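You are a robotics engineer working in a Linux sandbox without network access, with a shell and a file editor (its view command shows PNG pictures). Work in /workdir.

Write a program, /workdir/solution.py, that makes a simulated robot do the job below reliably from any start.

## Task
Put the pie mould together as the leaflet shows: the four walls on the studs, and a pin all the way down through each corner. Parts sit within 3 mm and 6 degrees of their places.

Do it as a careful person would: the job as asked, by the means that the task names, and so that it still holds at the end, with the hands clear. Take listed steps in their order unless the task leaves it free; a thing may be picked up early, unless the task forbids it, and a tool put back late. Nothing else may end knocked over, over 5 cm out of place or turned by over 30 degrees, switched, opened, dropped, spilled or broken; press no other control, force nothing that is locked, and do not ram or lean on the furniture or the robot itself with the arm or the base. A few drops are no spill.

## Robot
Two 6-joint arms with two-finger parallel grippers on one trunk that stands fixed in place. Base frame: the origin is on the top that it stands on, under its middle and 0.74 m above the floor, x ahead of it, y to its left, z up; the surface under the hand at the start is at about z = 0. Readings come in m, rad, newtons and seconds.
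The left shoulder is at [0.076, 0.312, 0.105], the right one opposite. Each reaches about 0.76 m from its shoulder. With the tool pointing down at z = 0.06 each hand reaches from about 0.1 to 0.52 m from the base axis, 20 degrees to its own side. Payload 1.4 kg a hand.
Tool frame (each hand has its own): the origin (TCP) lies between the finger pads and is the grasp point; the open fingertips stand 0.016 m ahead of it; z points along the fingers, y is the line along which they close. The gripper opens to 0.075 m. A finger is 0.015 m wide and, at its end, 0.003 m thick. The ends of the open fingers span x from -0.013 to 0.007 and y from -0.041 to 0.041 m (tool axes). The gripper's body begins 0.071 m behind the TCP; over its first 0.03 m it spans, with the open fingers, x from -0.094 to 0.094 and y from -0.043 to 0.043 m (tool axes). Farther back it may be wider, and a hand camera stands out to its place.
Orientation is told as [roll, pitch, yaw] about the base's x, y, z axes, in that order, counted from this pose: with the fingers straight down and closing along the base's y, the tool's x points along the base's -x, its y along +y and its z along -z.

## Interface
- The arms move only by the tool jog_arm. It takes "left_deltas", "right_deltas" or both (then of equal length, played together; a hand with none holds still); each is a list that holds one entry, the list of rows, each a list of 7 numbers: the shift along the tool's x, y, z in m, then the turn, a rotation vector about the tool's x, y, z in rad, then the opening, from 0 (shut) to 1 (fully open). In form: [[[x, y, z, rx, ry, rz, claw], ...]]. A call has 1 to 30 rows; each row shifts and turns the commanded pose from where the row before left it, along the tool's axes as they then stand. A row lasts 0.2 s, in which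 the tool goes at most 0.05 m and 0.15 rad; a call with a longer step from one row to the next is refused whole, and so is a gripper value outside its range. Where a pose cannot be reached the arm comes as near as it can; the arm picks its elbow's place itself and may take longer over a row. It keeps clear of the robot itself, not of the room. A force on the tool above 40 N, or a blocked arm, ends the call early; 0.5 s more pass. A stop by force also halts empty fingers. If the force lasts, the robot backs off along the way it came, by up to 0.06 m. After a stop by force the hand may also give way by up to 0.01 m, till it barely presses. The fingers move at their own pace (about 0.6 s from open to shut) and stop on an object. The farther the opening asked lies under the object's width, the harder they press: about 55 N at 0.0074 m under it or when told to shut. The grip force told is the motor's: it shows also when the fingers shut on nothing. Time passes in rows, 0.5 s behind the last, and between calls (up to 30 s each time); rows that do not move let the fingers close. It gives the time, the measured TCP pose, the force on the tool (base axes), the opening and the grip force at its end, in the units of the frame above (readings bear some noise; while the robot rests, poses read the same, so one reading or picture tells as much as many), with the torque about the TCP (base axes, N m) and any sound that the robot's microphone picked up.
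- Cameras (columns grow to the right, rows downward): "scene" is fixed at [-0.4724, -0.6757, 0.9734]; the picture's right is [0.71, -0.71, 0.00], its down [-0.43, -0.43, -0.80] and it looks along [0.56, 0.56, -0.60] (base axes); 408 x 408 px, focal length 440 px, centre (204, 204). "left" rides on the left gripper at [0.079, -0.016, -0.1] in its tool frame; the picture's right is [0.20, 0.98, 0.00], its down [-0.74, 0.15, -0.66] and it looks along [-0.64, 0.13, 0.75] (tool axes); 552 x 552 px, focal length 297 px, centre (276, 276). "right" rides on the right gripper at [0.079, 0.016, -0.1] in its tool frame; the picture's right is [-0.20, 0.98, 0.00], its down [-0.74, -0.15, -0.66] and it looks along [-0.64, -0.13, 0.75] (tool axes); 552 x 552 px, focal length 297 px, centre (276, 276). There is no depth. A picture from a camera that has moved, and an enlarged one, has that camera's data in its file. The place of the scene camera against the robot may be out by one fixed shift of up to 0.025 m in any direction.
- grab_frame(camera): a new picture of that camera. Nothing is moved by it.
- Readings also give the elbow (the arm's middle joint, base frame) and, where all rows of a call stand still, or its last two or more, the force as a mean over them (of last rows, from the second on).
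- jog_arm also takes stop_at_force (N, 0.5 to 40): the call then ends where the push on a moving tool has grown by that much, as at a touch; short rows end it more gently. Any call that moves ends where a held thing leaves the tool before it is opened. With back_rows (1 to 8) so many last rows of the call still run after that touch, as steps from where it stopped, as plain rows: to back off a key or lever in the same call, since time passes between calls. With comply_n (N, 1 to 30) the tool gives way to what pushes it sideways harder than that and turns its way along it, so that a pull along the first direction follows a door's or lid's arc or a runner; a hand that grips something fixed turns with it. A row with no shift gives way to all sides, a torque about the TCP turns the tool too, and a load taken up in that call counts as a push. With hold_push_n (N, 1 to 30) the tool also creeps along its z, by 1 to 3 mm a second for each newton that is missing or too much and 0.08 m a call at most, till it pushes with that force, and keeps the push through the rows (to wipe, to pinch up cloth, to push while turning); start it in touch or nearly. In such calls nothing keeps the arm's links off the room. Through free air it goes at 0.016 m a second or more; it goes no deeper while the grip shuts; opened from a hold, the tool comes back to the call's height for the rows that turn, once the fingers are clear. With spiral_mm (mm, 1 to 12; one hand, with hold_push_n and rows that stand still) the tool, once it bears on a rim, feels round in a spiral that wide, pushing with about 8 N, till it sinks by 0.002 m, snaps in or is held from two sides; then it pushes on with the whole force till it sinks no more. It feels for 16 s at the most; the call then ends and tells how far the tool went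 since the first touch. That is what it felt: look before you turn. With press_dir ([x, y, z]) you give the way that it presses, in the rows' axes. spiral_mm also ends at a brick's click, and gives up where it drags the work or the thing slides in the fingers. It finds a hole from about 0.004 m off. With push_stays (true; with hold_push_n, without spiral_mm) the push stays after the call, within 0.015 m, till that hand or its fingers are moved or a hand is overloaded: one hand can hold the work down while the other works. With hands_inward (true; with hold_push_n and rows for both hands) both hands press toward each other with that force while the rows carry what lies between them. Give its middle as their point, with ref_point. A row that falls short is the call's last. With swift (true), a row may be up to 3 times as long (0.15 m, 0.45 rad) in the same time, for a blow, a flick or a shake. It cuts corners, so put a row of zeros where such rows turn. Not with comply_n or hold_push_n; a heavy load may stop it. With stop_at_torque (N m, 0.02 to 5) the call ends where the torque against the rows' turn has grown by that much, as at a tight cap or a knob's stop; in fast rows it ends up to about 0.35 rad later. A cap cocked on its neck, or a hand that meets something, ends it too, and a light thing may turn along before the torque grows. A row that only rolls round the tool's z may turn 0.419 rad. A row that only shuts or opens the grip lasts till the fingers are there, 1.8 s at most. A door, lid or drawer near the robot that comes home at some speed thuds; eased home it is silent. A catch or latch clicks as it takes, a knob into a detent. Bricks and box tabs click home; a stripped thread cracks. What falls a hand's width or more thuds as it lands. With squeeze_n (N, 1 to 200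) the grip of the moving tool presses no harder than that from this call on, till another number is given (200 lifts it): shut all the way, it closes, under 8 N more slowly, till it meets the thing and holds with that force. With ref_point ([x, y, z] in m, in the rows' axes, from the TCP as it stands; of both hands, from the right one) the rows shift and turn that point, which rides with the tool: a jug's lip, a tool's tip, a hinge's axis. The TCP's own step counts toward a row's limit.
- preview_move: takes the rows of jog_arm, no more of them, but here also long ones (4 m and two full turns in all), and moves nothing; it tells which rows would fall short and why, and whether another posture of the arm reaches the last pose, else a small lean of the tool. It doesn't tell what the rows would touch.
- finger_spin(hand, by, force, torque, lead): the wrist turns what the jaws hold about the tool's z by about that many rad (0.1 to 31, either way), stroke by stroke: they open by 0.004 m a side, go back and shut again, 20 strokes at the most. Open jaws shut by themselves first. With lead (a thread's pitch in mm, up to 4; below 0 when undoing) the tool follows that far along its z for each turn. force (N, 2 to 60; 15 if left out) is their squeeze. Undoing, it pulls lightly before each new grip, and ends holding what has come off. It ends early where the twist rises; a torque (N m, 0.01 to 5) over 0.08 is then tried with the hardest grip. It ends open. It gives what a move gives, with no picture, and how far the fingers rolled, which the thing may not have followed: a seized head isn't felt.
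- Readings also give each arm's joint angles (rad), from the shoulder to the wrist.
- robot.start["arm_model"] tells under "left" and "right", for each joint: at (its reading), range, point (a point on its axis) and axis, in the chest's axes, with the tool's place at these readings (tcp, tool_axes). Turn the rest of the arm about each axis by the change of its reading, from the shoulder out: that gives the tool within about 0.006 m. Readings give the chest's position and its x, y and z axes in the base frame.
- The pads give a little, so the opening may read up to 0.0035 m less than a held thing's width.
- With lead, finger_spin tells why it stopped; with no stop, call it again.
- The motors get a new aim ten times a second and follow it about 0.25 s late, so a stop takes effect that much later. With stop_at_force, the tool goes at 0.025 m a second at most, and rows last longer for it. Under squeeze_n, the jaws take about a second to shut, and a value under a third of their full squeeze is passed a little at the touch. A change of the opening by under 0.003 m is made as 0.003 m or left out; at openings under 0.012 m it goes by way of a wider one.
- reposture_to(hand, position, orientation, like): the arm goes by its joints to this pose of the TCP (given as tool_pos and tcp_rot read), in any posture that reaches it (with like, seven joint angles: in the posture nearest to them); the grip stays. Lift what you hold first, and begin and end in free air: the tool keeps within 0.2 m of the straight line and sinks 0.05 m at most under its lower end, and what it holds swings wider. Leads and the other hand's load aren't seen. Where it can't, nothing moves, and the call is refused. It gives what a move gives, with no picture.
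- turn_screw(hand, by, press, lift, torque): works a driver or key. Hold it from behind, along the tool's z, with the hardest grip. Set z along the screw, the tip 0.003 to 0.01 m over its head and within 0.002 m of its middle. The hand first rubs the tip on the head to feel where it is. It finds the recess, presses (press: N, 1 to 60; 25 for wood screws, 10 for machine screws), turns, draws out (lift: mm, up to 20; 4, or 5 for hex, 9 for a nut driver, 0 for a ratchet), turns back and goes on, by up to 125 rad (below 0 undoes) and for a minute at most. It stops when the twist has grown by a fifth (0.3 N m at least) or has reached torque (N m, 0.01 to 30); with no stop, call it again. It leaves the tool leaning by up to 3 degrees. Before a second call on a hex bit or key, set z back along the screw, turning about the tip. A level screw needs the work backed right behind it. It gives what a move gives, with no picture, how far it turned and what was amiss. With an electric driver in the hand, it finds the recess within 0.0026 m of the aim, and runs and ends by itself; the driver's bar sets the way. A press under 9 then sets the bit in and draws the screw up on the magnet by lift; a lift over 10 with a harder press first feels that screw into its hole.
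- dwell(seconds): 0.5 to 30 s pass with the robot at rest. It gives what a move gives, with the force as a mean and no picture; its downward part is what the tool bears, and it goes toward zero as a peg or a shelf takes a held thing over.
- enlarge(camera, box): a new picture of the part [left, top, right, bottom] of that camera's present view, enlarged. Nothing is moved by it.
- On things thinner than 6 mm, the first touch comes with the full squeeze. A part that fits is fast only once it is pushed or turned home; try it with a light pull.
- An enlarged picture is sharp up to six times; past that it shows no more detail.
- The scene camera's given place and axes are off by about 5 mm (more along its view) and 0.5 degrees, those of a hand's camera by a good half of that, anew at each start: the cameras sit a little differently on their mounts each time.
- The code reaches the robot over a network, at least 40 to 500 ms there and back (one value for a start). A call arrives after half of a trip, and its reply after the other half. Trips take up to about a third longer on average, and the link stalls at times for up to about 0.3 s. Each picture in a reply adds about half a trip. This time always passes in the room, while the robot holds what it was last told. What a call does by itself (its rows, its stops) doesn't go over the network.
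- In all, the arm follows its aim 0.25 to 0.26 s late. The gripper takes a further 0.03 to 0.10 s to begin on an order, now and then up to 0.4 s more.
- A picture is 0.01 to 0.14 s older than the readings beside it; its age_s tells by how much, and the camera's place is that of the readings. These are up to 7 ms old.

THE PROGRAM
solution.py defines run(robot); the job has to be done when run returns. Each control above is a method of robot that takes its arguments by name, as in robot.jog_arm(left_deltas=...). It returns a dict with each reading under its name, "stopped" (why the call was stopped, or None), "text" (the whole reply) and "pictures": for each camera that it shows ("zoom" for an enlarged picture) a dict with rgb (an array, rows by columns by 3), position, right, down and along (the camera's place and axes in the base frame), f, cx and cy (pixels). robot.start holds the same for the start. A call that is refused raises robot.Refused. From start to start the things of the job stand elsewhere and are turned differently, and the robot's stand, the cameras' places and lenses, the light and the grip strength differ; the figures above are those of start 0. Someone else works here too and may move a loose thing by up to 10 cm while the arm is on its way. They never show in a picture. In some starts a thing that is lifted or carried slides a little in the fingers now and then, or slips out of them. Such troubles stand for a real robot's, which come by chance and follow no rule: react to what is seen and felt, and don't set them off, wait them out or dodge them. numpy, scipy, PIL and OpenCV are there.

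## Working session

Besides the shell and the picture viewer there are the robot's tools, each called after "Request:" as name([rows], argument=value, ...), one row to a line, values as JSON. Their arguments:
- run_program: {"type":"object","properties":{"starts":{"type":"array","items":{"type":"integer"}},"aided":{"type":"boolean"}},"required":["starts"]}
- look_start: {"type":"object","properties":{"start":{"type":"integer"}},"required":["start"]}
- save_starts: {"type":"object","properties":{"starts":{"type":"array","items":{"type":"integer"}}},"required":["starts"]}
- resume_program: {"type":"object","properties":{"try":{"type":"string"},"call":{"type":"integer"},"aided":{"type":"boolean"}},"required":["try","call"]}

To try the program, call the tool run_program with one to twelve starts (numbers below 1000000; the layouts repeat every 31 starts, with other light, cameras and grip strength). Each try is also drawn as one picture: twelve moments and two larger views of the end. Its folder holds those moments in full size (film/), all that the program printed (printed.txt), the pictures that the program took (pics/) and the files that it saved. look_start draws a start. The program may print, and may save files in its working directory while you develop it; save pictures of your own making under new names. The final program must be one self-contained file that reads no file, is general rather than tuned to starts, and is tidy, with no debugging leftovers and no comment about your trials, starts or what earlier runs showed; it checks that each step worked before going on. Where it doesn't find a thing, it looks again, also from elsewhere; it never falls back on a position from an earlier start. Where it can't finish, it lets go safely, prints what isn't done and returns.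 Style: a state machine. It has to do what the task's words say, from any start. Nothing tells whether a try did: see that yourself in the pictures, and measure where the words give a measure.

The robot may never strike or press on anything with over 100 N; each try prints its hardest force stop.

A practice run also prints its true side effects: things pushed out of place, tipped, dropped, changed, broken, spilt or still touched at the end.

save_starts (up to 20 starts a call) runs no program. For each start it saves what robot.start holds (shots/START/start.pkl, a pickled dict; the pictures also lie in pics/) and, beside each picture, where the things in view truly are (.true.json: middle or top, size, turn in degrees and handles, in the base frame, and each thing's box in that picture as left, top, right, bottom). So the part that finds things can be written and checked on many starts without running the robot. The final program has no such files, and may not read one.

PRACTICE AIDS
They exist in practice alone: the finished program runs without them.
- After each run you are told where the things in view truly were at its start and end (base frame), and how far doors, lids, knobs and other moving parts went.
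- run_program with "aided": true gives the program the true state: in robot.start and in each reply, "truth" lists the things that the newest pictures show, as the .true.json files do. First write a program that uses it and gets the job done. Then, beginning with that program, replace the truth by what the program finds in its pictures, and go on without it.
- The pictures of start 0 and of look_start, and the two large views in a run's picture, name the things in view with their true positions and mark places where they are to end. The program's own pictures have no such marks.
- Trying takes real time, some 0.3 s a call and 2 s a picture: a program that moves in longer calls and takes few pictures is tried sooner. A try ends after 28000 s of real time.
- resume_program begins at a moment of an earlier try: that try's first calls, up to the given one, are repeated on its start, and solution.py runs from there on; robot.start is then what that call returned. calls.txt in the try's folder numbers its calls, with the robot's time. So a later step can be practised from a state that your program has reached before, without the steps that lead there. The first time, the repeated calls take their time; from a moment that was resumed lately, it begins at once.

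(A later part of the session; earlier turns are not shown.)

```bash
cd /workdir; cat src/f_scene.py
```

```text
# ------------------------------------------------------------------ finding and following things

NEEDED = {LONG_WALL: 2, SHORT_WALL: 2, PIN: 4}
NAMES = {FLOOR: 'mould floor', LONG_WALL: 'long wall', SHORT_WALL: 'short wall', PIN: 'pin',
         LEAFLET: 'leaflet', **{shape: 'parts board' for shape in STANDS}}
TILTS = {LONG_WALL: (0, 90, -100), SHORT_WALL: (0, 90, -95), PIN: (93,)}
TABLE_AREA = np.array([(0.08, -0.62), (0.68, 0.72)])
FINEST_ZOOM = 3 / MM

# How far a part may be off when it sits in its place, when it has stuck on its way down and when it
# lies askew; how a thing may be pushed over the table, and how it may slide between the pads.
SEATED = {LONG_WALL: spread((0.6, 0.6, 0.15), (0.5, 0.1, 0.6)),
          SHORT_WALL: spread((0.6, 0.6, 0.15), (0.8, 0.3, 1.8)), PIN: spread((0.9, 0.9, 0.3), (1, 1, 8))}
STUCK = {LONG_WALL: spread((1.5, 1.5, 4), (3, 2, 1)), SHORT_WALL: spread((1.5, 1.5, 4), (3, 4, 2)),
         PIN: spread((0.1, 0.1, 6), 0.1)}
ASKEW = spread(3, 4)
PUSHED, SLID = spread((8, 8, 0.3), (0.1, 0.1, 6)), spread((3.5, 0.1, 3.5), (0.2, 6, 0.2))


def resting(shape, tilt):
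    """The pose of a shape that is tilted so far and rests with its middle over the origin."""
    T = turn(X, tilt * DEG) @ shift(*-shape.extent.mean(0))
    return shift(z=-(apply(T, shape.points)[:, Z] - abs(shape.radius)).min()) @ T


def corners(body):
    return apply(body.pose, body.shape.corners)


def evidence(fit):
    return (fit.quality - 0.33) * np.sqrt(fit.count)


class Scene:
    """The bodies whose places are known, and the looking that keeps them known."""

    def __init__(self, robot):
        self.belief, self.rng = Belief(), np.random.default_rng(0)
        self.rig, self.bodies, self.lost = Rig(robot, self.belief), [], []

    @property
    def floor(self):
        return self.every(FLOOR)[0]

    def every(self, *shapes):
        return [body for body in self.bodies if body.shape in shapes]

    def besides(self, *bodies):
        return [body for body in self.bodies if body not in bodies]

    def fitted(self):
        return [body for body in self.bodies if body.slot is not None]

    def missing(self):
        return [shape for shape in NAMES if len(self.every(shape)) < NEEDED.get(shape, 1)]

    def free_slots(self, shape):
        taken = [part.slot for part in self.every(shape)]
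        return [slot for slot in range(NEEDED[shape]) if slot not in taken]

    def due(self):
        """The kind of part that the leaflet asks for next."""
        return next(filter(self.free_slots, NEEDED), None)

    def in_mould(self, part):
        points = apply(inv(self.floor.pose) @ part.pose, part.shape.points)
        return (abs(points[:, :2]) < FLOOR.extent[1, :2]).all(1).any()

    def add(self, shape, T, cov):
        self.bodies.append(Body(self.belief, None, T, cov, shape))
        return self.bodies[-1]

    def forget(self, part):
        self.bodies.remove(part)
        self.lost.append((part.shape, part.pose))

    def berth(self, part, holder, places, lenience):
        """Which of the places in the holder's frame the part is at, if any."""
        points = SEAT_POINTS[part.shape]
        misses = apply(inv(holder.pose) @ part.pose, points) - apply(places, points)
        misses[..., Z] *= np.where(misses[..., Z] < 0, 0.4, 1)
        found = np.flatnonzero((norm(misses / (2.8 * MM, 2.8 * MM, 2 * MM)) < lenience).all(1))
        return int(found[0]) if len(found) else None

    def seat(self, part, lenience=1.0):
        """Tie a part to the slot or the post in which it is seen to sit."""
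        holders = [(self.floor, SLOTS[part.shape])]
        holders += [(board, STANDS[board.shape]) for board in self.every(*STANDS) if part.shape is PIN]
        for holder, places in holders:
            index = self.berth(part, holder, places, lenience)
            if index is not None:
                spin = heading(inv(holder.pose @ places[index]) @ part.pose) * (part.shape is PIN)
                self.belief.put(part, holder, places[index] @ turn(Z, spin), SEATED[part.shape])
                part.slot = index if holder is self.floor else None

    def hinge_walls(self, place):
        """The fitted walls whose knuckles take a pin at this place."""
        return [wall for wall in self.fitted() if wall.shape in WALLS and (inv(wall.local) @ place)[Y, 3] > 0]

    def lead_in(self, place, walls):
        """How far beside its place a pin meets the knuckles of these walls, as they stand."""
        offsets = []
        for wall in walls:
            along, up = (CORNER[Y], WALL_TOP) if wall.shape is SHORT_WALL else (CORNER[X], WALL_TOP / 2)
            mouths = apply(wall.local, np.array([(x, KNUCKLE_OUT, up) for x in (-along, along)]) * MM)
            offsets.append(min(mouths[:, :2] - place[:2, 3], key=norm))
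        return np.mean(offsets, 0) if offsets else np.zeros(2)

    # Following known things.

    def mask_robot(self, lens, arm):
        lens.pose = arm.camera.pose
        lens.uncover()
        for each in self.rig.arms:
            links = arm_balls(each.side, each.q + each.error, body_balls(each.side))
            lens.cover([apply(each.pose, piece) for piece in hand_pieces(each.opening)],
                       carry(each.stand.pose, links[:LINK_BALLS] if each is arm else links))

    def looks_of(self, body):
        """The shape to match for a body, and the bodies that may hide it."""
        parts = self.fitted() if body.shape is FLOOR else []
        return Assembly(body, parts) if parts else body.shape, self.besides(body, *parts)

    def foresee(self, arm, q, bodies):
        """What a picture from this posture would tell about each of the bodies."""
        present, arm.q = arm.q, q
        lens = self.rig.lens(arm)
        self.mask_robot(lens, arm)
        outlines = [Outline(lens, body.shape, body.pose, self.besides(body)) for body in bodies]
        arm.q = present
        return [(outline.pull.T * outline.trust(0.5)) @ outline.pull for outline in outlines]

    def capture(self, arm, points=None):
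        """A picture, enlarged around the points where they fill little of it."""
        box = None
        if points is not None:
            lens, seen = self.rig.lens(arm), apply(inv(arm.camera.pose), points)
            pixels, scale = lens.pixels(seen), lens.f / max(seen[:, Z].mean(), 0.05)
            side = max(np.ptp(pixels, axis=0).max() + 0.09 * scale, lens.size * scale / FINEST_ZOOM)
            if side < 0.75 * lens.size:
                corner = np.clip((pixels.min(0) + pixels.max(0) - side) / 2, 0, lens.size - side).astype(int)
                box = [*corner.tolist(), *(corner + int(side)).tolist()]
        view = View(self.rig.picture(arm, box), arm, self.rig.state())
        self.mask_robot(view, arm)
        return view

    def observe(self, view, body, may_move=True):
        """Fit a body in a view and learn from it."""
        camera, (shape, screens) = view.arm.camera, self.looks_of(body)
        view.pose = camera.pose
        slack = self._slack(view, body) if may_move else None
        if slack is not None and body.parent in self.rig.arms:
            self.belief.loosen(body, slack / 100)
        cov = 2 * self.belief.doubt(camera, body) + spread(0.4, 0.3)
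        fit = fit_shape([view], shape, body.pose, cov, screens, self.rng)
        # The less likely the pose that was found, the clearer its edges have to be.
        change = to_twist(inv(body.pose) @ fit.pose)
        fit.quality -= np.clip(0.01 * (change @ np.linalg.solve(cov, change) - 6), 0, 0.1)
        if slack is not None and fit.count > 12 and fit.quality < 0.66:
            near = fit_shape([view], shape, body.pose, cov + slack, screens, self.rng)
            rivals = [near] if near.quality > max(fit.quality + 0.07, 0.49) else []
            if max(fit.quality, near.quality) < 0.55:
                far = [fit_shape([view], shape, T, cov + slack / 2, screens, self.rng)
                       for T in self._far_guesses(view, body)]
                rivals += [other for other in far if other.quality > max(fit.quality + 0.12, 0.5)
                           and other.count > 0.3 * len(body.shape.points)
                           and self._has_room(body.shape, other.pose, screens)]
            rivals = [other for other in rivals if other.count > 0.6 * fit.count]
            if rivals:
                fit = max(rivals, key=evidence)
                body.local = body.local @ inv(body.pose) @ fit.pose
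                self.belief.loosen(body, slack)
        if fit.seen:
            self.belief.fuse(camera, body, fit)
        return fit

    def sits(self, view, part):
        """Whether a view shows the part all the way down, though the fit starts from higher up."""
        view.pose, points = view.arm.camera.pose, SEAT_POINTS[part.shape]
        cov = self.belief.doubt(view.arm.camera, part) + spread(0.4, 0.3) + STUCK[part.shape]
        fit = fit_shape([view], part.shape, part.pose @ shift(z=4 * MM), cov, self.besides(part), self.rng)
        miss = apply(inv(self.floor.pose) @ fit.pose, points) - apply(part.local, points)
        return fit.seen and miss[:, Z].max() < 2.5 * MM and norm(miss[:, :2]).max() < 3 * MM

    def _slack(self, view, body):
        """How a body may have moved since it was last seen, if the view can tell."""
        if body.parent is None:
            return transfer(PUSHED, inv(body.pose) @ shift(*corners(body).mean(0)))
        if body.parent in self.rig.arms:
            return None if body.shape is PIN and body.parent is view.arm else transfer(SLID, inv(body.local))
        return ASKEW if body.parent is self.floor and body.slot is None else None

    def _far_guesses(self, view, body):
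        """Where a body may be that has swung in the fingers or was moved by someone."""
        if body.parent in self.rig.arms:
            return body.parent.pose @ turn(Y, np.array([-40, -18, 18, 40]) * DEG) @ body.local
        if body.parent is not None:
            return []
        centre = corners(body).mean(0)[:2]
        chart = Chart([view], centre - 0.13, centre + 0.13)
        return [T for _, T in chart.search(body.shape, shift(*-centre) @ body.pose, 0, 3, 75 * DEG)]

    # Finding missing things.

    def review(self, views, bodies, may_move=False):
        """Go through earlier views again, to learn where their cameras were."""
        present = self.rig.state()
        for view in views:
            self.rig.restore(view.state)
            view.pose = view.arm.camera.pose
            for body in bodies:
                if len(Outline(view, body.shape, body.pose).weight) > 70:
                    self.observe(view, body, may_move)
            self.mask_robot(view, view.arm)
        self.rig.restore(present)

    def discover(self, views):
        """Add the missing things that the views show, the large ones first."""
        known = FLOOR not in self.missing()
        if not known and not self._find_floor(views):
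            return
        self.review(views, self.every(FLOOR, *STANDS), known)
        boards = [shape for shape in STANDS if shape in self.missing()]
        if boards:
            chart = self._chart(views)
            guesses = [(shape, T) for shape in boards for _, T in chart.search(shape, np.eye(4), 0, 3)]
            self._admit(views, guesses, spread((8, 8, 0.3), (0.05, 0.05, 2)), 2 * PUSHED)
            self.review(views, self.every(FLOOR, *STANDS))
        if LEAFLET in self.missing():
            guesses = [(LEAFLET, T) for _, T in self._chart(views).search(LEAFLET, LEAFLET_REST, 0.5, 2)]
            self._admit(views, guesses, spread((8, 25, 4), 2), spread(4, 1))
        self._find_parts(views, WALLS)
        if PIN in self.missing():
            guesses = [(PIN, T) for board in self.every(*STANDS) for T in board.pose @ STANDS[board.shape]]
            self._admit(views, guesses, spread(2, (2, 2, 8)), spread(2, 3))
        self._find_parts(views, (PIN,))

    def _find_floor(self, views):
        """The arms' errors aren't known yet, so each view is searched on its own."""
        found = []
        for view in views:
            _, T = Chart([view], *TABLE_AREA).search(FLOOR, np.eye(4), 0.4, 1)[0]
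            found.append(fit_shape([view], FLOOR, T, spread(12, 4), (), self.rng))
            if sum(evidence(fit) > 4 for fit in found) > 1:
                break
        fit = max(found, key=evidence)
        if evidence(fit) > 3:
            T = shift(*fit.pose[:2, 3]) @ turn(Z, heading(fit.pose))
            return self.add(FLOOR, T, spread((25, 25, 0.3), (0.05, 0.05, 5)))

    def _find_parts(self, views, shapes):
        """Search again after each find, as the edges of a clear part may have outshone another."""
        shapes = [shape for shape in shapes if shape in self.missing()]
        if not shapes:
            return
        chart, guesses = self._chart(views), [(shape, T) for shape, T in self.lost if shape in shapes][-2:]
        for shape in shapes:
            found = [guess for tilt, height in product(TILTS[shape], (0, BOARD_TOP * MM))
                     for guess in chart.search(shape, shift(z=height) @ resting(shape, tilt), 0, 4)]
            guesses += [(shape, T) for _, T in sorted(found, key=lambda guess: -guess[0])[:16]]
        known = len(self.bodies)
        self._admit(views, guesses, spread(4, 3.5), spread(2.5, 2))
        if len(self.bodies) > known:
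            self._find_parts(views, shapes)

    def _chart(self, views):
        """A chart without the edges that known bodies account for."""
        for view in views:
            for body in self.bodies:
                if body.shape is LEAFLET:
                    view.cover([corners(body)])
                else:
                    view.cover_edges(Outline(view, body.shape, body.pose, self.besides(body)))
        return Chart(views, *TABLE_AREA)

    def _admit(self, views, guesses, doubt, cov):
        """Fit each guess to all views, and add the clearest that have room among the known bodies."""
        fits = [(shape, fit_shape(views, shape, T, doubt, self.bodies, self.rng)) for shape, T in guesses]
        for shape, fit in fits:
            if shape not in NEEDED:
                apart = [fit_shape([view], shape, fit.pose, spread(5, 1), self.bodies, self.rng)
                         for view in views]
                fit.quality = np.average([f.quality for f in apart], weights=[f.count + 1e-9 for f in apart])
        for shape, fit in sorted(fits, key=lambda pair: -evidence(pair[1])):
            if shape in self.missing() and evidence(fit) > 1.5 and self._has_room(shape, fit.pose, self.bodies):
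                body = self.add(shape, fit.pose, cov)
                if shape in NEEDED:
                    self.seat(body, 2.5)

    def _has_room(self, shape, T, bodies):
        points = shape.points[shape.points[:, Z] > -0.025]
        for body in bodies:
            own = apply(inv(body.pose) @ T, points)
            low, high = body.shape.extent
            if body.shape is shape or (body.slot is None and (shape in NEEDED) == (body.shape in NEEDED)):
                clash = ((own > low - 2 * MM) & (own < high + 2 * MM)).all(1)
            else:
                clash = body.shape.distance(own) < -3.5 * MM
            if clash.mean() > 0.06:
                return False
        return shape not in NEEDED or apply(T, points)[:, Z].min() > -8 * MM
```

```bash
cd /workdir; cat src/g_plan.py
```

```text
# ------------------------------------------------------------------ ways to hold the parts

@dataclass(eq=False)
class Grip:
    """The tool's pose in a part's frame. Only an upright grip can put the part in its place."""
    pose: np.ndarray
    opening: float
    cost: float
    upright: bool = False
    grounded: bool = False  # the fingertips go down until they touch what the part lies on
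    width: float = 3 * MM

    @property
    def doubt(self):
        """How far a part may be off in this grip; flat pads leave it free in their plane only."""
        loose = spread((2.5, 1.5, 4), (7, 4, 3)) if self.grounded else spread((2.5, 0.7, 2.5), (0.6, 3, 0.6))
        return transfer(loose, self.pose)

    def flat(self, T):
        """The part's pose in the tool's frame that is nearest to T and lies flat on the pads."""
        return from_twist(to_twist(T @ self.pose) * (1, 0, 1, 0, 1, 0)) @ inv(self.pose)


def tool_on(point, fingers, closing, lean):
    """A tool pose in a part's frame (mm), leaning by so many degrees in the plane of its pads."""
    axes = np.transpose([np.cross(closing, fingers), closing, fingers])
    return pose(Rotation.from_matrix(axes), np.multiply(point, MM)) @ turn(Y, lean * DEG)


def wall_grips(shape, places):
    """By the rim from above; for a lying wall, by the flange or from foot to rim."""
    grips, tip = [], shift(z=-16 * MM)
    for x, way in product(places, (-1, 1)):
        for lean, depth, opening in product((15, 0, -15, -30, -45), (26, 19), (0.034, 0.018)):
            T = tool_on((x, 0.4, WALL_TOP - depth * np.cos(lean * DEG)), (0, 0, -1), (0, way, 0), lean)
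            cost = abs(x) / 60 + abs(lean) / 45 + (26 - depth) / 20 + (0.034 - opening) * 50
            grips.append(Grip(T @ tip, opening, cost, upright=True))
        for lean, opening in product((0, -20, 15), (0.024, 0.014)):
            T = tool_on((x, 4.5, 1.5), (0, -1, 0), (0, 0, way), lean)
            grips.append(Grip(T @ tip, opening, abs(x) / 60 + abs(lean) / 30 + (0.024 - opening) * 60))
        for side, roll, depth, lean in product((-1, 1), (0, 5, 10), (0, 3, 6), (0, -20)):
            T = tool_on((x, 0.8 + side * depth, WALL_TOP), (0, side, 0), (0, 0, way), lean)
            rim = shift(x * MM, 0, WALL_TOP * MM)
            T = rim @ turn(X, side * roll * DEG) @ shift(z=-WALL_TOP * MM / 2) @ inv(rim) @ T
            cost = 0.6 + abs(x) / 60 + abs(lean) / 30 + (6 - depth) / 6 + abs(roll - 5 * (side + 1)) / 20
            grips.append(Grip(T @ tip, FULL_OPENING, cost, grounded=True, width=WALL_TOP * MM))
    return [grip for grip in grips if knuckle_room(shape, grip) > 3.5 * MM]


def knuckle_room(shape, grip):
    balls = carry(grip.pose, np.vstack([finger_balls(grip.opening), finger_balls(grip.width)]))
    return (shape.distance(balls[:, :3], [2, 3, 5, 6]) - balls[:, 3]).min()


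def pin_grips():
    """By the ring from above; for a lying pin, by the shaft."""
    grips = []
    for way, lean in product((-1, 1), (15, 0, -15, -30, -45)):
        T = tool_on((0, 0, abs(lean) / 20), (0, 0, -1), (0, way, 0), lean) @ shift(2.5 * MM, 0, -8.5 * MM)
        grips.append(Grip(T, 0.026, abs(lean) / 45 + 0.5 * (lean > 0), upright=True))
    for way, side, lean, depth in product((-1, 1), (-1, 1), (0, -20), (-1, 1)):
        T = tool_on((0, side * depth, -27), (0, side, 0), (way, 0, 0), lean) @ shift(z=-16 * MM)
        grips.append(Grip(T, 0.03, abs(lean) / 30 + (1 - depth) / 4, grounded=True))
    return grips


GRIPS = {LONG_WALL: wall_grips(LONG_WALL, (-40, -20, 0, 20, 40)),
         SHORT_WALL: wall_grips(SHORT_WALL, (-14, -7, 0, 7, 14)), PIN: pin_grips()}


# ------------------------------------------------------------------ planning

REST = np.array([0.8, -0.5, 1.85, 1.45, 0, 0])
POLE_RADIUS, LINK_MARGIN, ROUTE_MARGIN = 0.055, 0.012, 0.025
STAND_OFF, RELEASE = 0.05, 0.02
SPINS = turn(Z, np.arange(0, 360, 30) * DEG)
DETOUR, SPUN = 10.0, 5.0  # costs of a new grip on the way, and of a ring that isn't as in the leaflet
LIFT = {LONG_WALL: 0.055, SHORT_WALL: 0.055, PIN: 0.065}
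HOVER = {LONG_WALL: 0.07, SHORT_WALL: 0.08, PIN: 0.085}


def mirrored(arm, q):
    return q * (arm.side, 1, 1, 1, arm.side, arm.side)


def is_spun(shape, place):
    return shape is PIN and abs(np.sin(heading(place))) > 0.1


def backed(T, *shares):
    """The tool drawn back along its fingers by shares of the stand-off, along a new first axis."""
    return np.array([T @ shift(z=-share * STAND_OFF) for share in shares])


def tipped(arm, tools):
    """Tool poses, tipped outward by up to 12 degrees where the arm would be nearly straight."""
    x, y, z = np.moveaxis(tools[..., :3, 3], -1, 0)
    hinges = shift(x, y, z) @ turn(Z, np.arctan2(y - arm.side * SHOULDER[Y], x - SHOULDER[X]))
    for _ in range(4):
        bent = arm.solve(tools)[..., 2] > JOINT_LOW[2] + 0.15
        tools = hinges @ turn(Y, np.where(bent, 0, -3 * DEG)) @ inv(hinges) @ tools
    return tools


def pick_way(arm, shape, tools, upright=False):
    """The tool at the grip, near it, at its stand-off and lifted; a standing wall can tip along."""
    way = np.array([*backed(tools, 0, 0.64, 1), shift(z=LIFT[shape]) @ tools])
    if shape in WALLS:
        way = tipped(arm, way)
        way[0] = np.where(np.array(upright)[..., None, None], way[0], tools)
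    return way


def ball_gaps(balls, others):
    """For each of the balls, the distance to the nearest of the others."""
    low, high = (others[:, :3] - others[:, 3:]).min(0), (others[:, :3] + others[:, 3:]).max(0)
    gaps = norm(balls[..., :3] - np.clip(balls[..., :3], low, high)) - balls[..., 3]
    near = gaps < 0.05
    gaps[near] = (cdist(balls[near][:, :3], others[:, :3]) - others[:, 3]).min(1) - balls[near][:, 3]
    return gaps


def body_gaps(balls, bodies):
    """For each of the balls, the distance to the table or the nearest of the bodies."""
    gaps = balls[..., Z] - balls[..., 3]
    for body in bodies:
        own = apply(inv(body.pose), balls[..., :3].reshape(-1, 3)).reshape(balls[..., :3].shape)
        distance = norm(own - np.clip(own, *body.shape.extent))
        near = distance - balls[..., 3] < 0.04
        distance[near] = body.shape.distance(own[near])
        gaps = np.minimum(gaps, distance - balls[..., 3])
    return gaps


def strain(postures):
    """Cost of going through postures (first axis) near the joints' limits."""
    room = np.maximum(joint_room(postures).min(0), 0)
    return np.where(room > 0.005, 1.5 * np.exp(-room / 0.1) + 6 * np.exp(-room / 0.012), np.inf)


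def squeeze(gap, least):
    """Cost of passing so near to something."""
    return np.where(gap > least, 2 * np.exp(-np.maximum(gap - least, 0) / 0.004), np.inf)


@dataclass
class Step:
    """Which arm takes which part, by which grip, to which slot."""
    cost: float
    part: Body
    slot: int
    arm: Arm
    grip: Grip
    setbacks: int = 0


class Planner:
    """Chooses grips, places and viewpoints, and finds free ways between postures."""

    def __init__(self, scene):
        self.scene, self.rig, self.rng = scene, scene.rig, scene.rng
        self.daring = 0.0  # by how much the fingers' margins are cut where nothing else will do

    def gaps(self, arm, postures, hand, bodies, others=None):
        """For each posture, how far arm and hand are from the bodies, the robot and other balls."""
        balls = arm.balls(postures, hand)
        balls[:, :LINK_BALLS, 3] += LINK_MARGIN
        upper, balls = balls[:, :len(UPPER_ARM)], balls[:, len(UPPER_ARM):]
        gaps = np.minimum(body_gaps(balls, bodies), norm(balls[..., :2]) - balls[..., 3] - POLE_RADIUS)
        if others is not None:
            gaps = np.minimum(gaps, ball_gaps(balls, others))
        hand = balls[:, LINK_BALLS - len(UPPER_ARM)::2, None]
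        own = norm(hand[..., :3] - upper[:, None, :, :3]) - hand[..., 3] - UPPER_ARM[:, 3]
        return np.minimum(gaps.min(1), own.min((1, 2), initial=1))

    def volume(self, arm, postures=None):
        """Balls that fill an arm, as it stands or in any of the postures."""
        balls = arm.balls(arm.q[None] if postures is None else postures, arm.hand())
        balls[:, :LINK_BALLS, 3] += LINK_MARGIN
        return balls.reshape(-1, 4)

    def route(self, arm, goal):
        """Postures that lead to the goal through free air."""
        start, hand, others = self.rig.aimed(arm), arm.hand(), self.volume(self.rig.other(arm))
        bodies, ends = self.scene.besides(arm.load), np.array([start, goal])
        tools, end_gaps = forward(arm.side, ends), self.gaps(arm, ends, hand, bodies, others)
        nodes = np.vstack([
            *inverse(arm.side, np.array([shift(z=0.04) @ tools, shift(z=0.09) @ tools, tools @ shift(z=-0.06)])),
            ends - (0, 0.3, 0, 0, 0, 0), np.where((1, 0, 0, 0, 1, 1), ends, REST), mirrored(arm, REST),
            np.linspace(start, goal, 40) + self.rng.normal((0, -0.3, 0, 0, 0, 0), 0.35, (40, 6))])
        nodes = nodes[joint_room(nodes) > 0.03]
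        nodes = np.vstack([ends, nodes[self.gaps(arm, nodes, hand, bodies, others) > ROUTE_MARGIN]])
        lengths = cdist(*[nodes * (3, 3, 2.5, 1.5, 1.5, 0.8)] * 2)

        @lru_cache(None)
        def is_free(i, j):
            postures = np.linspace(nodes[i], nodes[j], int(lengths[i, j] / 0.08) + 3)
            away = norm(forward(arm.side, postures)[:, None, :3, 3] - tools[:, :3, 3])
            margin = np.minimum(ROUTE_MARGIN, (0.8 * end_gaps - 0.001 + 0.2 * away).min(1))
            return (self.gaps(arm, postures, hand, bodies, others) > margin).all()

        paths = [(0, *stops, 1) for count in range(3) for stops in permutations(range(2, len(nodes)), count)]
        for path in sorted(paths, key=lambda path: lengths[path[:-1], path[1:]].sum()):
            if all(is_free(i, j) for i, j in zip(path, path[1:])):
                return nodes[list(path[1:])]
        raise Setback(f'the {arm.name} arm has no free way')

    def _passage(self, arm, tools, openings, least, bodies):
        """Cost of each of several ways, each given by tool poses along the first axis."""
        postures, other = arm.solve(tools), self.rig.other(arm)
        costs, parked = strain(postures), self.volume(other, mirrored(other, REST)[None])
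        for opening in set(openings[costs < np.inf]):
            these = np.flatnonzero((costs < np.inf) & (openings == opening))
            hand = hand_balls(arm.side, opening)
            gaps = self.gaps(arm, postures[:, these].reshape(-1, 6), hand, bodies, parked)
            gaps = gaps.reshape(len(tools), -1).min(0)
            costs[these] += squeeze(gaps + self.daring, least[these]) * np.where(least[these] > 0, 1, 0.2)
        return costs

    def pick_costs(self, arm, part, at):
        """For each of the part's grips, the cost of picking it up from this pose."""
        grips = GRIPS[part.shape]
        tools = at @ np.array([grip.pose for grip in grips])
        ways = pick_way(arm, part.shape, tools, [grip.upright for grip in grips])
        least = np.array([-1.5 * MM if grip.grounded else 1.5 * MM for grip in grips])
        openings = np.array([grip.opening for grip in grips])
        costs = self._passage(arm, ways, openings, least, self.scene.besides(part))
        # The hand's camera stands to one side of the fingers, and should see a wall's flange.
        blind = [grip.upright and part.shape in WALLS and grip.pose[Y, Y] * arm.side > 0 for grip in grips]
        costs += np.array([grip.cost for grip in grips]) + 0.2 * np.array(blind)
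        costs += 10 * norm((ways[0] - tools)[:, :3, Z])
        return np.where(tools[:, Z, Z] < -0.5, costs, np.inf)

    def put_costs(self, arm, part, holds, places, opening=RELEASE, least=2 * MM):
        """Costs of putting a part at places, with the tool at holds in its frame (broadcast)."""
        tools = places @ holds
        size, tools = tools.shape[:-2], tools.reshape(-1, 4, 4)
        ways, each = np.array([*backed(tools, 0, 1), shift(z=HOVER[part.shape]) @ tools]), np.ones(len(tools))
        return self._passage(arm, ways, opening * each, least * each, self.scene.besides(part)).reshape(size)

    def slot_costs(self, arm, part, slot, holds):
        """The least cost for each of the holds, and the part's pose in the floor's frame for it."""
        places = SLOTS[part.shape][slot] @ (SPINS if part.shape is PIN else SPINS[:1])
        costs = self.put_costs(arm, part, holds[:, None], self.scene.floor.pose @ places)
        costs += np.array([SPUN * is_spun(part.shape, place) for place in places])
        return costs.min(1), places[costs.argmin(1)]

    def grip_costs(self, arm, part, slot):
        """For each of the part's grips, the cost of putting it into the slot."""
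        grips = GRIPS[part.shape]
        upright = np.array([grip.upright for grip in grips])
        costs = np.full(len(grips), np.inf)
        costs[upright] = self.slot_costs(arm, part, slot, np.array([grip.pose for grip in grips])[upright])[0]
        return costs

    def steps(self, parts, slots):
        """For each part and slot the possible steps, cheapest first; some need a new grip on the way."""
        grips, steps = GRIPS[parts[0].shape], {pair: [] for pair in product(parts, slots)}
        detours = np.array([DETOUR if grip.upright else DETOUR + 3 for grip in grips])
        for arm in self.rig.arms:
            puts = {slot: np.minimum(self.grip_costs(arm, parts[0], slot), detours) for slot in slots}
            picks = {part: self.pick_costs(arm, part, part.pose) for part in parts}
            for (part, slot), own in steps.items():
                own += [Step(cost, part, slot, arm, grip)
                        for cost, grip in zip(picks[part] + puts[slot], grips) if cost < np.inf]
                own.sort(key=lambda step: step.cost)
        return steps

    def next_step(self, parts, slots):
        """Share the slots out among the parts, and begin with the easiest."""
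        for self.daring in (0, 2 * MM, 5 * MM):
            steps = self.steps(parts, slots)
            table = np.array([[min([99] + [step.cost for step in steps[part, slot]]) for slot in slots]
                              for part in parts])
            i, j = min(zip(*linear_sum_assignment(table)), key=lambda pair: table[pair])
            for step in steps[parts[i], slots[j]][:8]:
                if step.grip.upright or self.meeting(step, step.grip.pose):
                    return step
        raise Setback(f'no hand can get at the {NAMES[parts[0].shape]}')

    def meeting(self, step, hold):
        """A posture in which the step's arm can pass the part on, and the other hand's grip for it."""
        giver, taker, part = step.arm, self.rig.other(step.arm), step.part
        bodies, giving = self.scene.besides(part), hand_balls(giver.side, step.grip.width)
        leaving = carry(backed(hold, 0, 0.4), hand_balls(giver.side, step.grip.width + 0.012))
        leaving = np.vstack([carry(hold, giving), *leaving])
        laden = np.vstack([giving, carry(inv(hold), part.shape.balls)])
        postures = self.rng.uniform(JOINT_LOW, JOINT_HIGH, (60000, 6))
        places = giver.pose_at(postures) @ inv(hold)
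        places = places[(abs(places[:, :3, 3] - (0.34, 0, 0.2)) < (0.14, 0.22, 0.1)).all(1)]
        places = places[strain(giver.solve(backed(places @ hold, 0, 1))) < np.inf]
        own = giver.solve(backed(places @ hold, 0, 1))
        clear = np.min([self.gaps(giver, postures, laden, bodies) for postures in own], 0) > 0.03
        places, own = places[clear], own[:, clear]
        effort, options = strain(own) + 5 * places[:, Z, 3], []
        for grip, put in zip(GRIPS[part.shape], self.grip_costs(taker, part, step.slot)):
            if grip.upright:
                way = backed(grip.pose, 0, 0.4, 1)
                taking = [carry(way, hand_balls(taker.side, gap)) for gap in (grip.opening, grip.width)]
                cost = grip.cost + min(put, DETOUR) + squeeze(ball_gaps(np.array(taking), leaving).min(), 4 * MM)
                if cost < np.inf:
                    costs = cost + effort + strain(taker.solve(places @ way[:, None]))
                    options += [(costs[i], i, grip) for i in np.argsort(costs)[:20] if costs[i] < np.inf]
        failures = np.zeros(len(places))
        for _, i, grip in sorted(options, key=lambda option: option[0]):
            if failures[i] < 4:
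                theirs, taking = taker.solve(backed(places[i] @ grip.pose, 0, 1)), hand_balls(taker.side, grip.opening)
                gaps = [self.gaps(giver, own[:, i], laden, [], taker.balls(theirs[0], taking)[:LINK_BALLS]),
                        self.gaps(taker, theirs, taking, bodies, giver.balls(own[0, i], giving)[:LINK_BALLS])]
                if np.min(gaps) > 0.03:
                    return own[0, i], grip
                failures[i] += 1
        return None

    def landing(self, arm):
        """Where the held part comes to rest if the hand goes straight down."""
        drops = shift(z=-np.arange(0, 0.5, 2 * MM))
        gaps = body_gaps(carry(drops @ arm.pose, arm.hand()), self.scene.besides(arm.load)).min(1)
        return drops[np.argmax(gaps < 0)] @ arm.load.pose

    def free_posts(self, step):
        pins = [pin.pose[:3, 3] for pin in self.scene.every(PIN) if pin is not step.part]
        posts = [T for board in self.scene.every(*STANDS) for T in board.pose @ STANDS[board.shape]]
        return np.reshape([T @ SPINS for T in posts if all(norm(T[:3, 3] - pin) > 0.02 for pin in pins)], (-1, 4, 4))

    def free_spots(self, step):
        """Poses in which the held part could rest on the table or a board."""
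        part, hold = step.part, inv(step.part.local)
        rests = [resting(part.shape, tilt) for tilt in (0, *TILTS[part.shape], -TILTS[PIN][0])]
        rest = min(rests, key=lambda T: (T @ hold)[Z, Z])
        x, y, angle = self.rng.uniform((0.17, -0.42, 0), (0.5, 0.42, 2 * np.pi), (3000, 3)).T
        places = shift(x, y) @ turn(Z, angle) @ rest
        for board in self.scene.every(*STANDS):
            on = (abs(apply(inv(board.pose) @ places, part.shape.corners)[..., :2]) < 0.12).all((1, 2))
            places[on, Z, 3] += board.pose[Z, 3] + BOARD_TOP * MM
        places = places[strain(step.arm.solve(places @ hold)[None]) < 0.5]
        nudges = [inv(rest) @ shift(0.012 * i, 0.012 * j, 5 * MM) @ rest for i, j in QUADRANTS]
        around = np.insert(np.vstack([apply(T, part.shape.points[::12]) for T in nudges]), 3, 0, 1)
        return places[body_gaps(carry(places, around), self.scene.besides(part)).min(1) > 2 * MM][:60]

    def spare_place(self, step):
        """Where to put the held part down, if possible so that a new grip can take it to its slot."""
        part = step.part
        puts = {arm: self.grip_costs(arm, part, step.slot) for arm in self.rig.arms}
        for offer in [self.free_posts] * (part.shape is PIN) + [self.free_spots]:
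            places = offer(step)
            margins = (step.grip.opening, -8 * MM) if step.grip.grounded else ()
            costs = self.put_costs(step.arm, part, inv(part.local), places, *margins)
            for i in np.flatnonzero(costs < 1.5):
                anew = min((self.pick_costs(arm, part, places[i]) + puts[arm]).min() for arm in puts)
                costs[i] += min(anew, 2 * DETOUR) - 3 * DETOUR
            if (costs < np.inf).any():
                return places[costs.argmin()]
        raise Setback(f'there is no room to put the {NAMES[part.shape]} down')

    def viewpoint(self, arm, bodies, points, keep_off=None, shun=()):
        """A posture from which the arm's camera best tells where the bodies are around the points."""
        other = self.rig.other(arm)
        samples = self.rng.uniform((0, 105, 0, 10, 0.17), (360, 170, 360, 28, 0.42), (8000, 5))
        around, down, roll, up, far = samples.T
        cameras = (shift(*points.mean(0)) @ turn(Z, around * DEG) @ turn(Y, down * DEG) @ shift(z=-far)
                   @ turn(Z, roll * DEG) @ turn(X, -up * DEG))
        postures = arm.solve(cameras @ inv(arm.camera.local))
        usable = joint_room(postures) > 0.04
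        for place in shun:
            usable &= norm(cameras[:, :3, 3] - place) > 0.12
        postures = postures[usable]
        travel = norm((postures - arm.q) * (1, 1, 1, 0.7, 0.7, 0.4))
        order, free = np.argsort(travel + self.rng.uniform(0, 2, len(travel))), []
        obstacles = self.scene.besides(arm.load), self.volume(other, keep_off)
        while len(order) and len(free) < 25:
            some, order = order[:250], order[250:]
            free += list(some[self.gaps(arm, postures[some], arm.hand(), *obstacles) > 0.035])
        known = [np.linalg.inv(spread(4, 4)) + 0.3 * told * (other.load is not None)
                 for told in self.scene.foresee(other, other.q, bodies)]
        levers = [np.concatenate([np.tile(np.eye(3), (len(points), 1, 1)),
                                  np.cross(apply(inv(body.pose), points)[:, None], np.eye(3))], 2) for body in bodies]

        def doubt(i):
            told = self.scene.foresee(arm, postures[i], bodies)
            variances = [np.einsum('nij,jk,nik', J, np.linalg.inv(a + b), J) for J, a, b in zip(levers, known, told)]
            return np.sqrt(variances).sum() * (1 + 0.08 * travel[i])

        return postures[min(free[:45], key=doubt)] if free else None
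```

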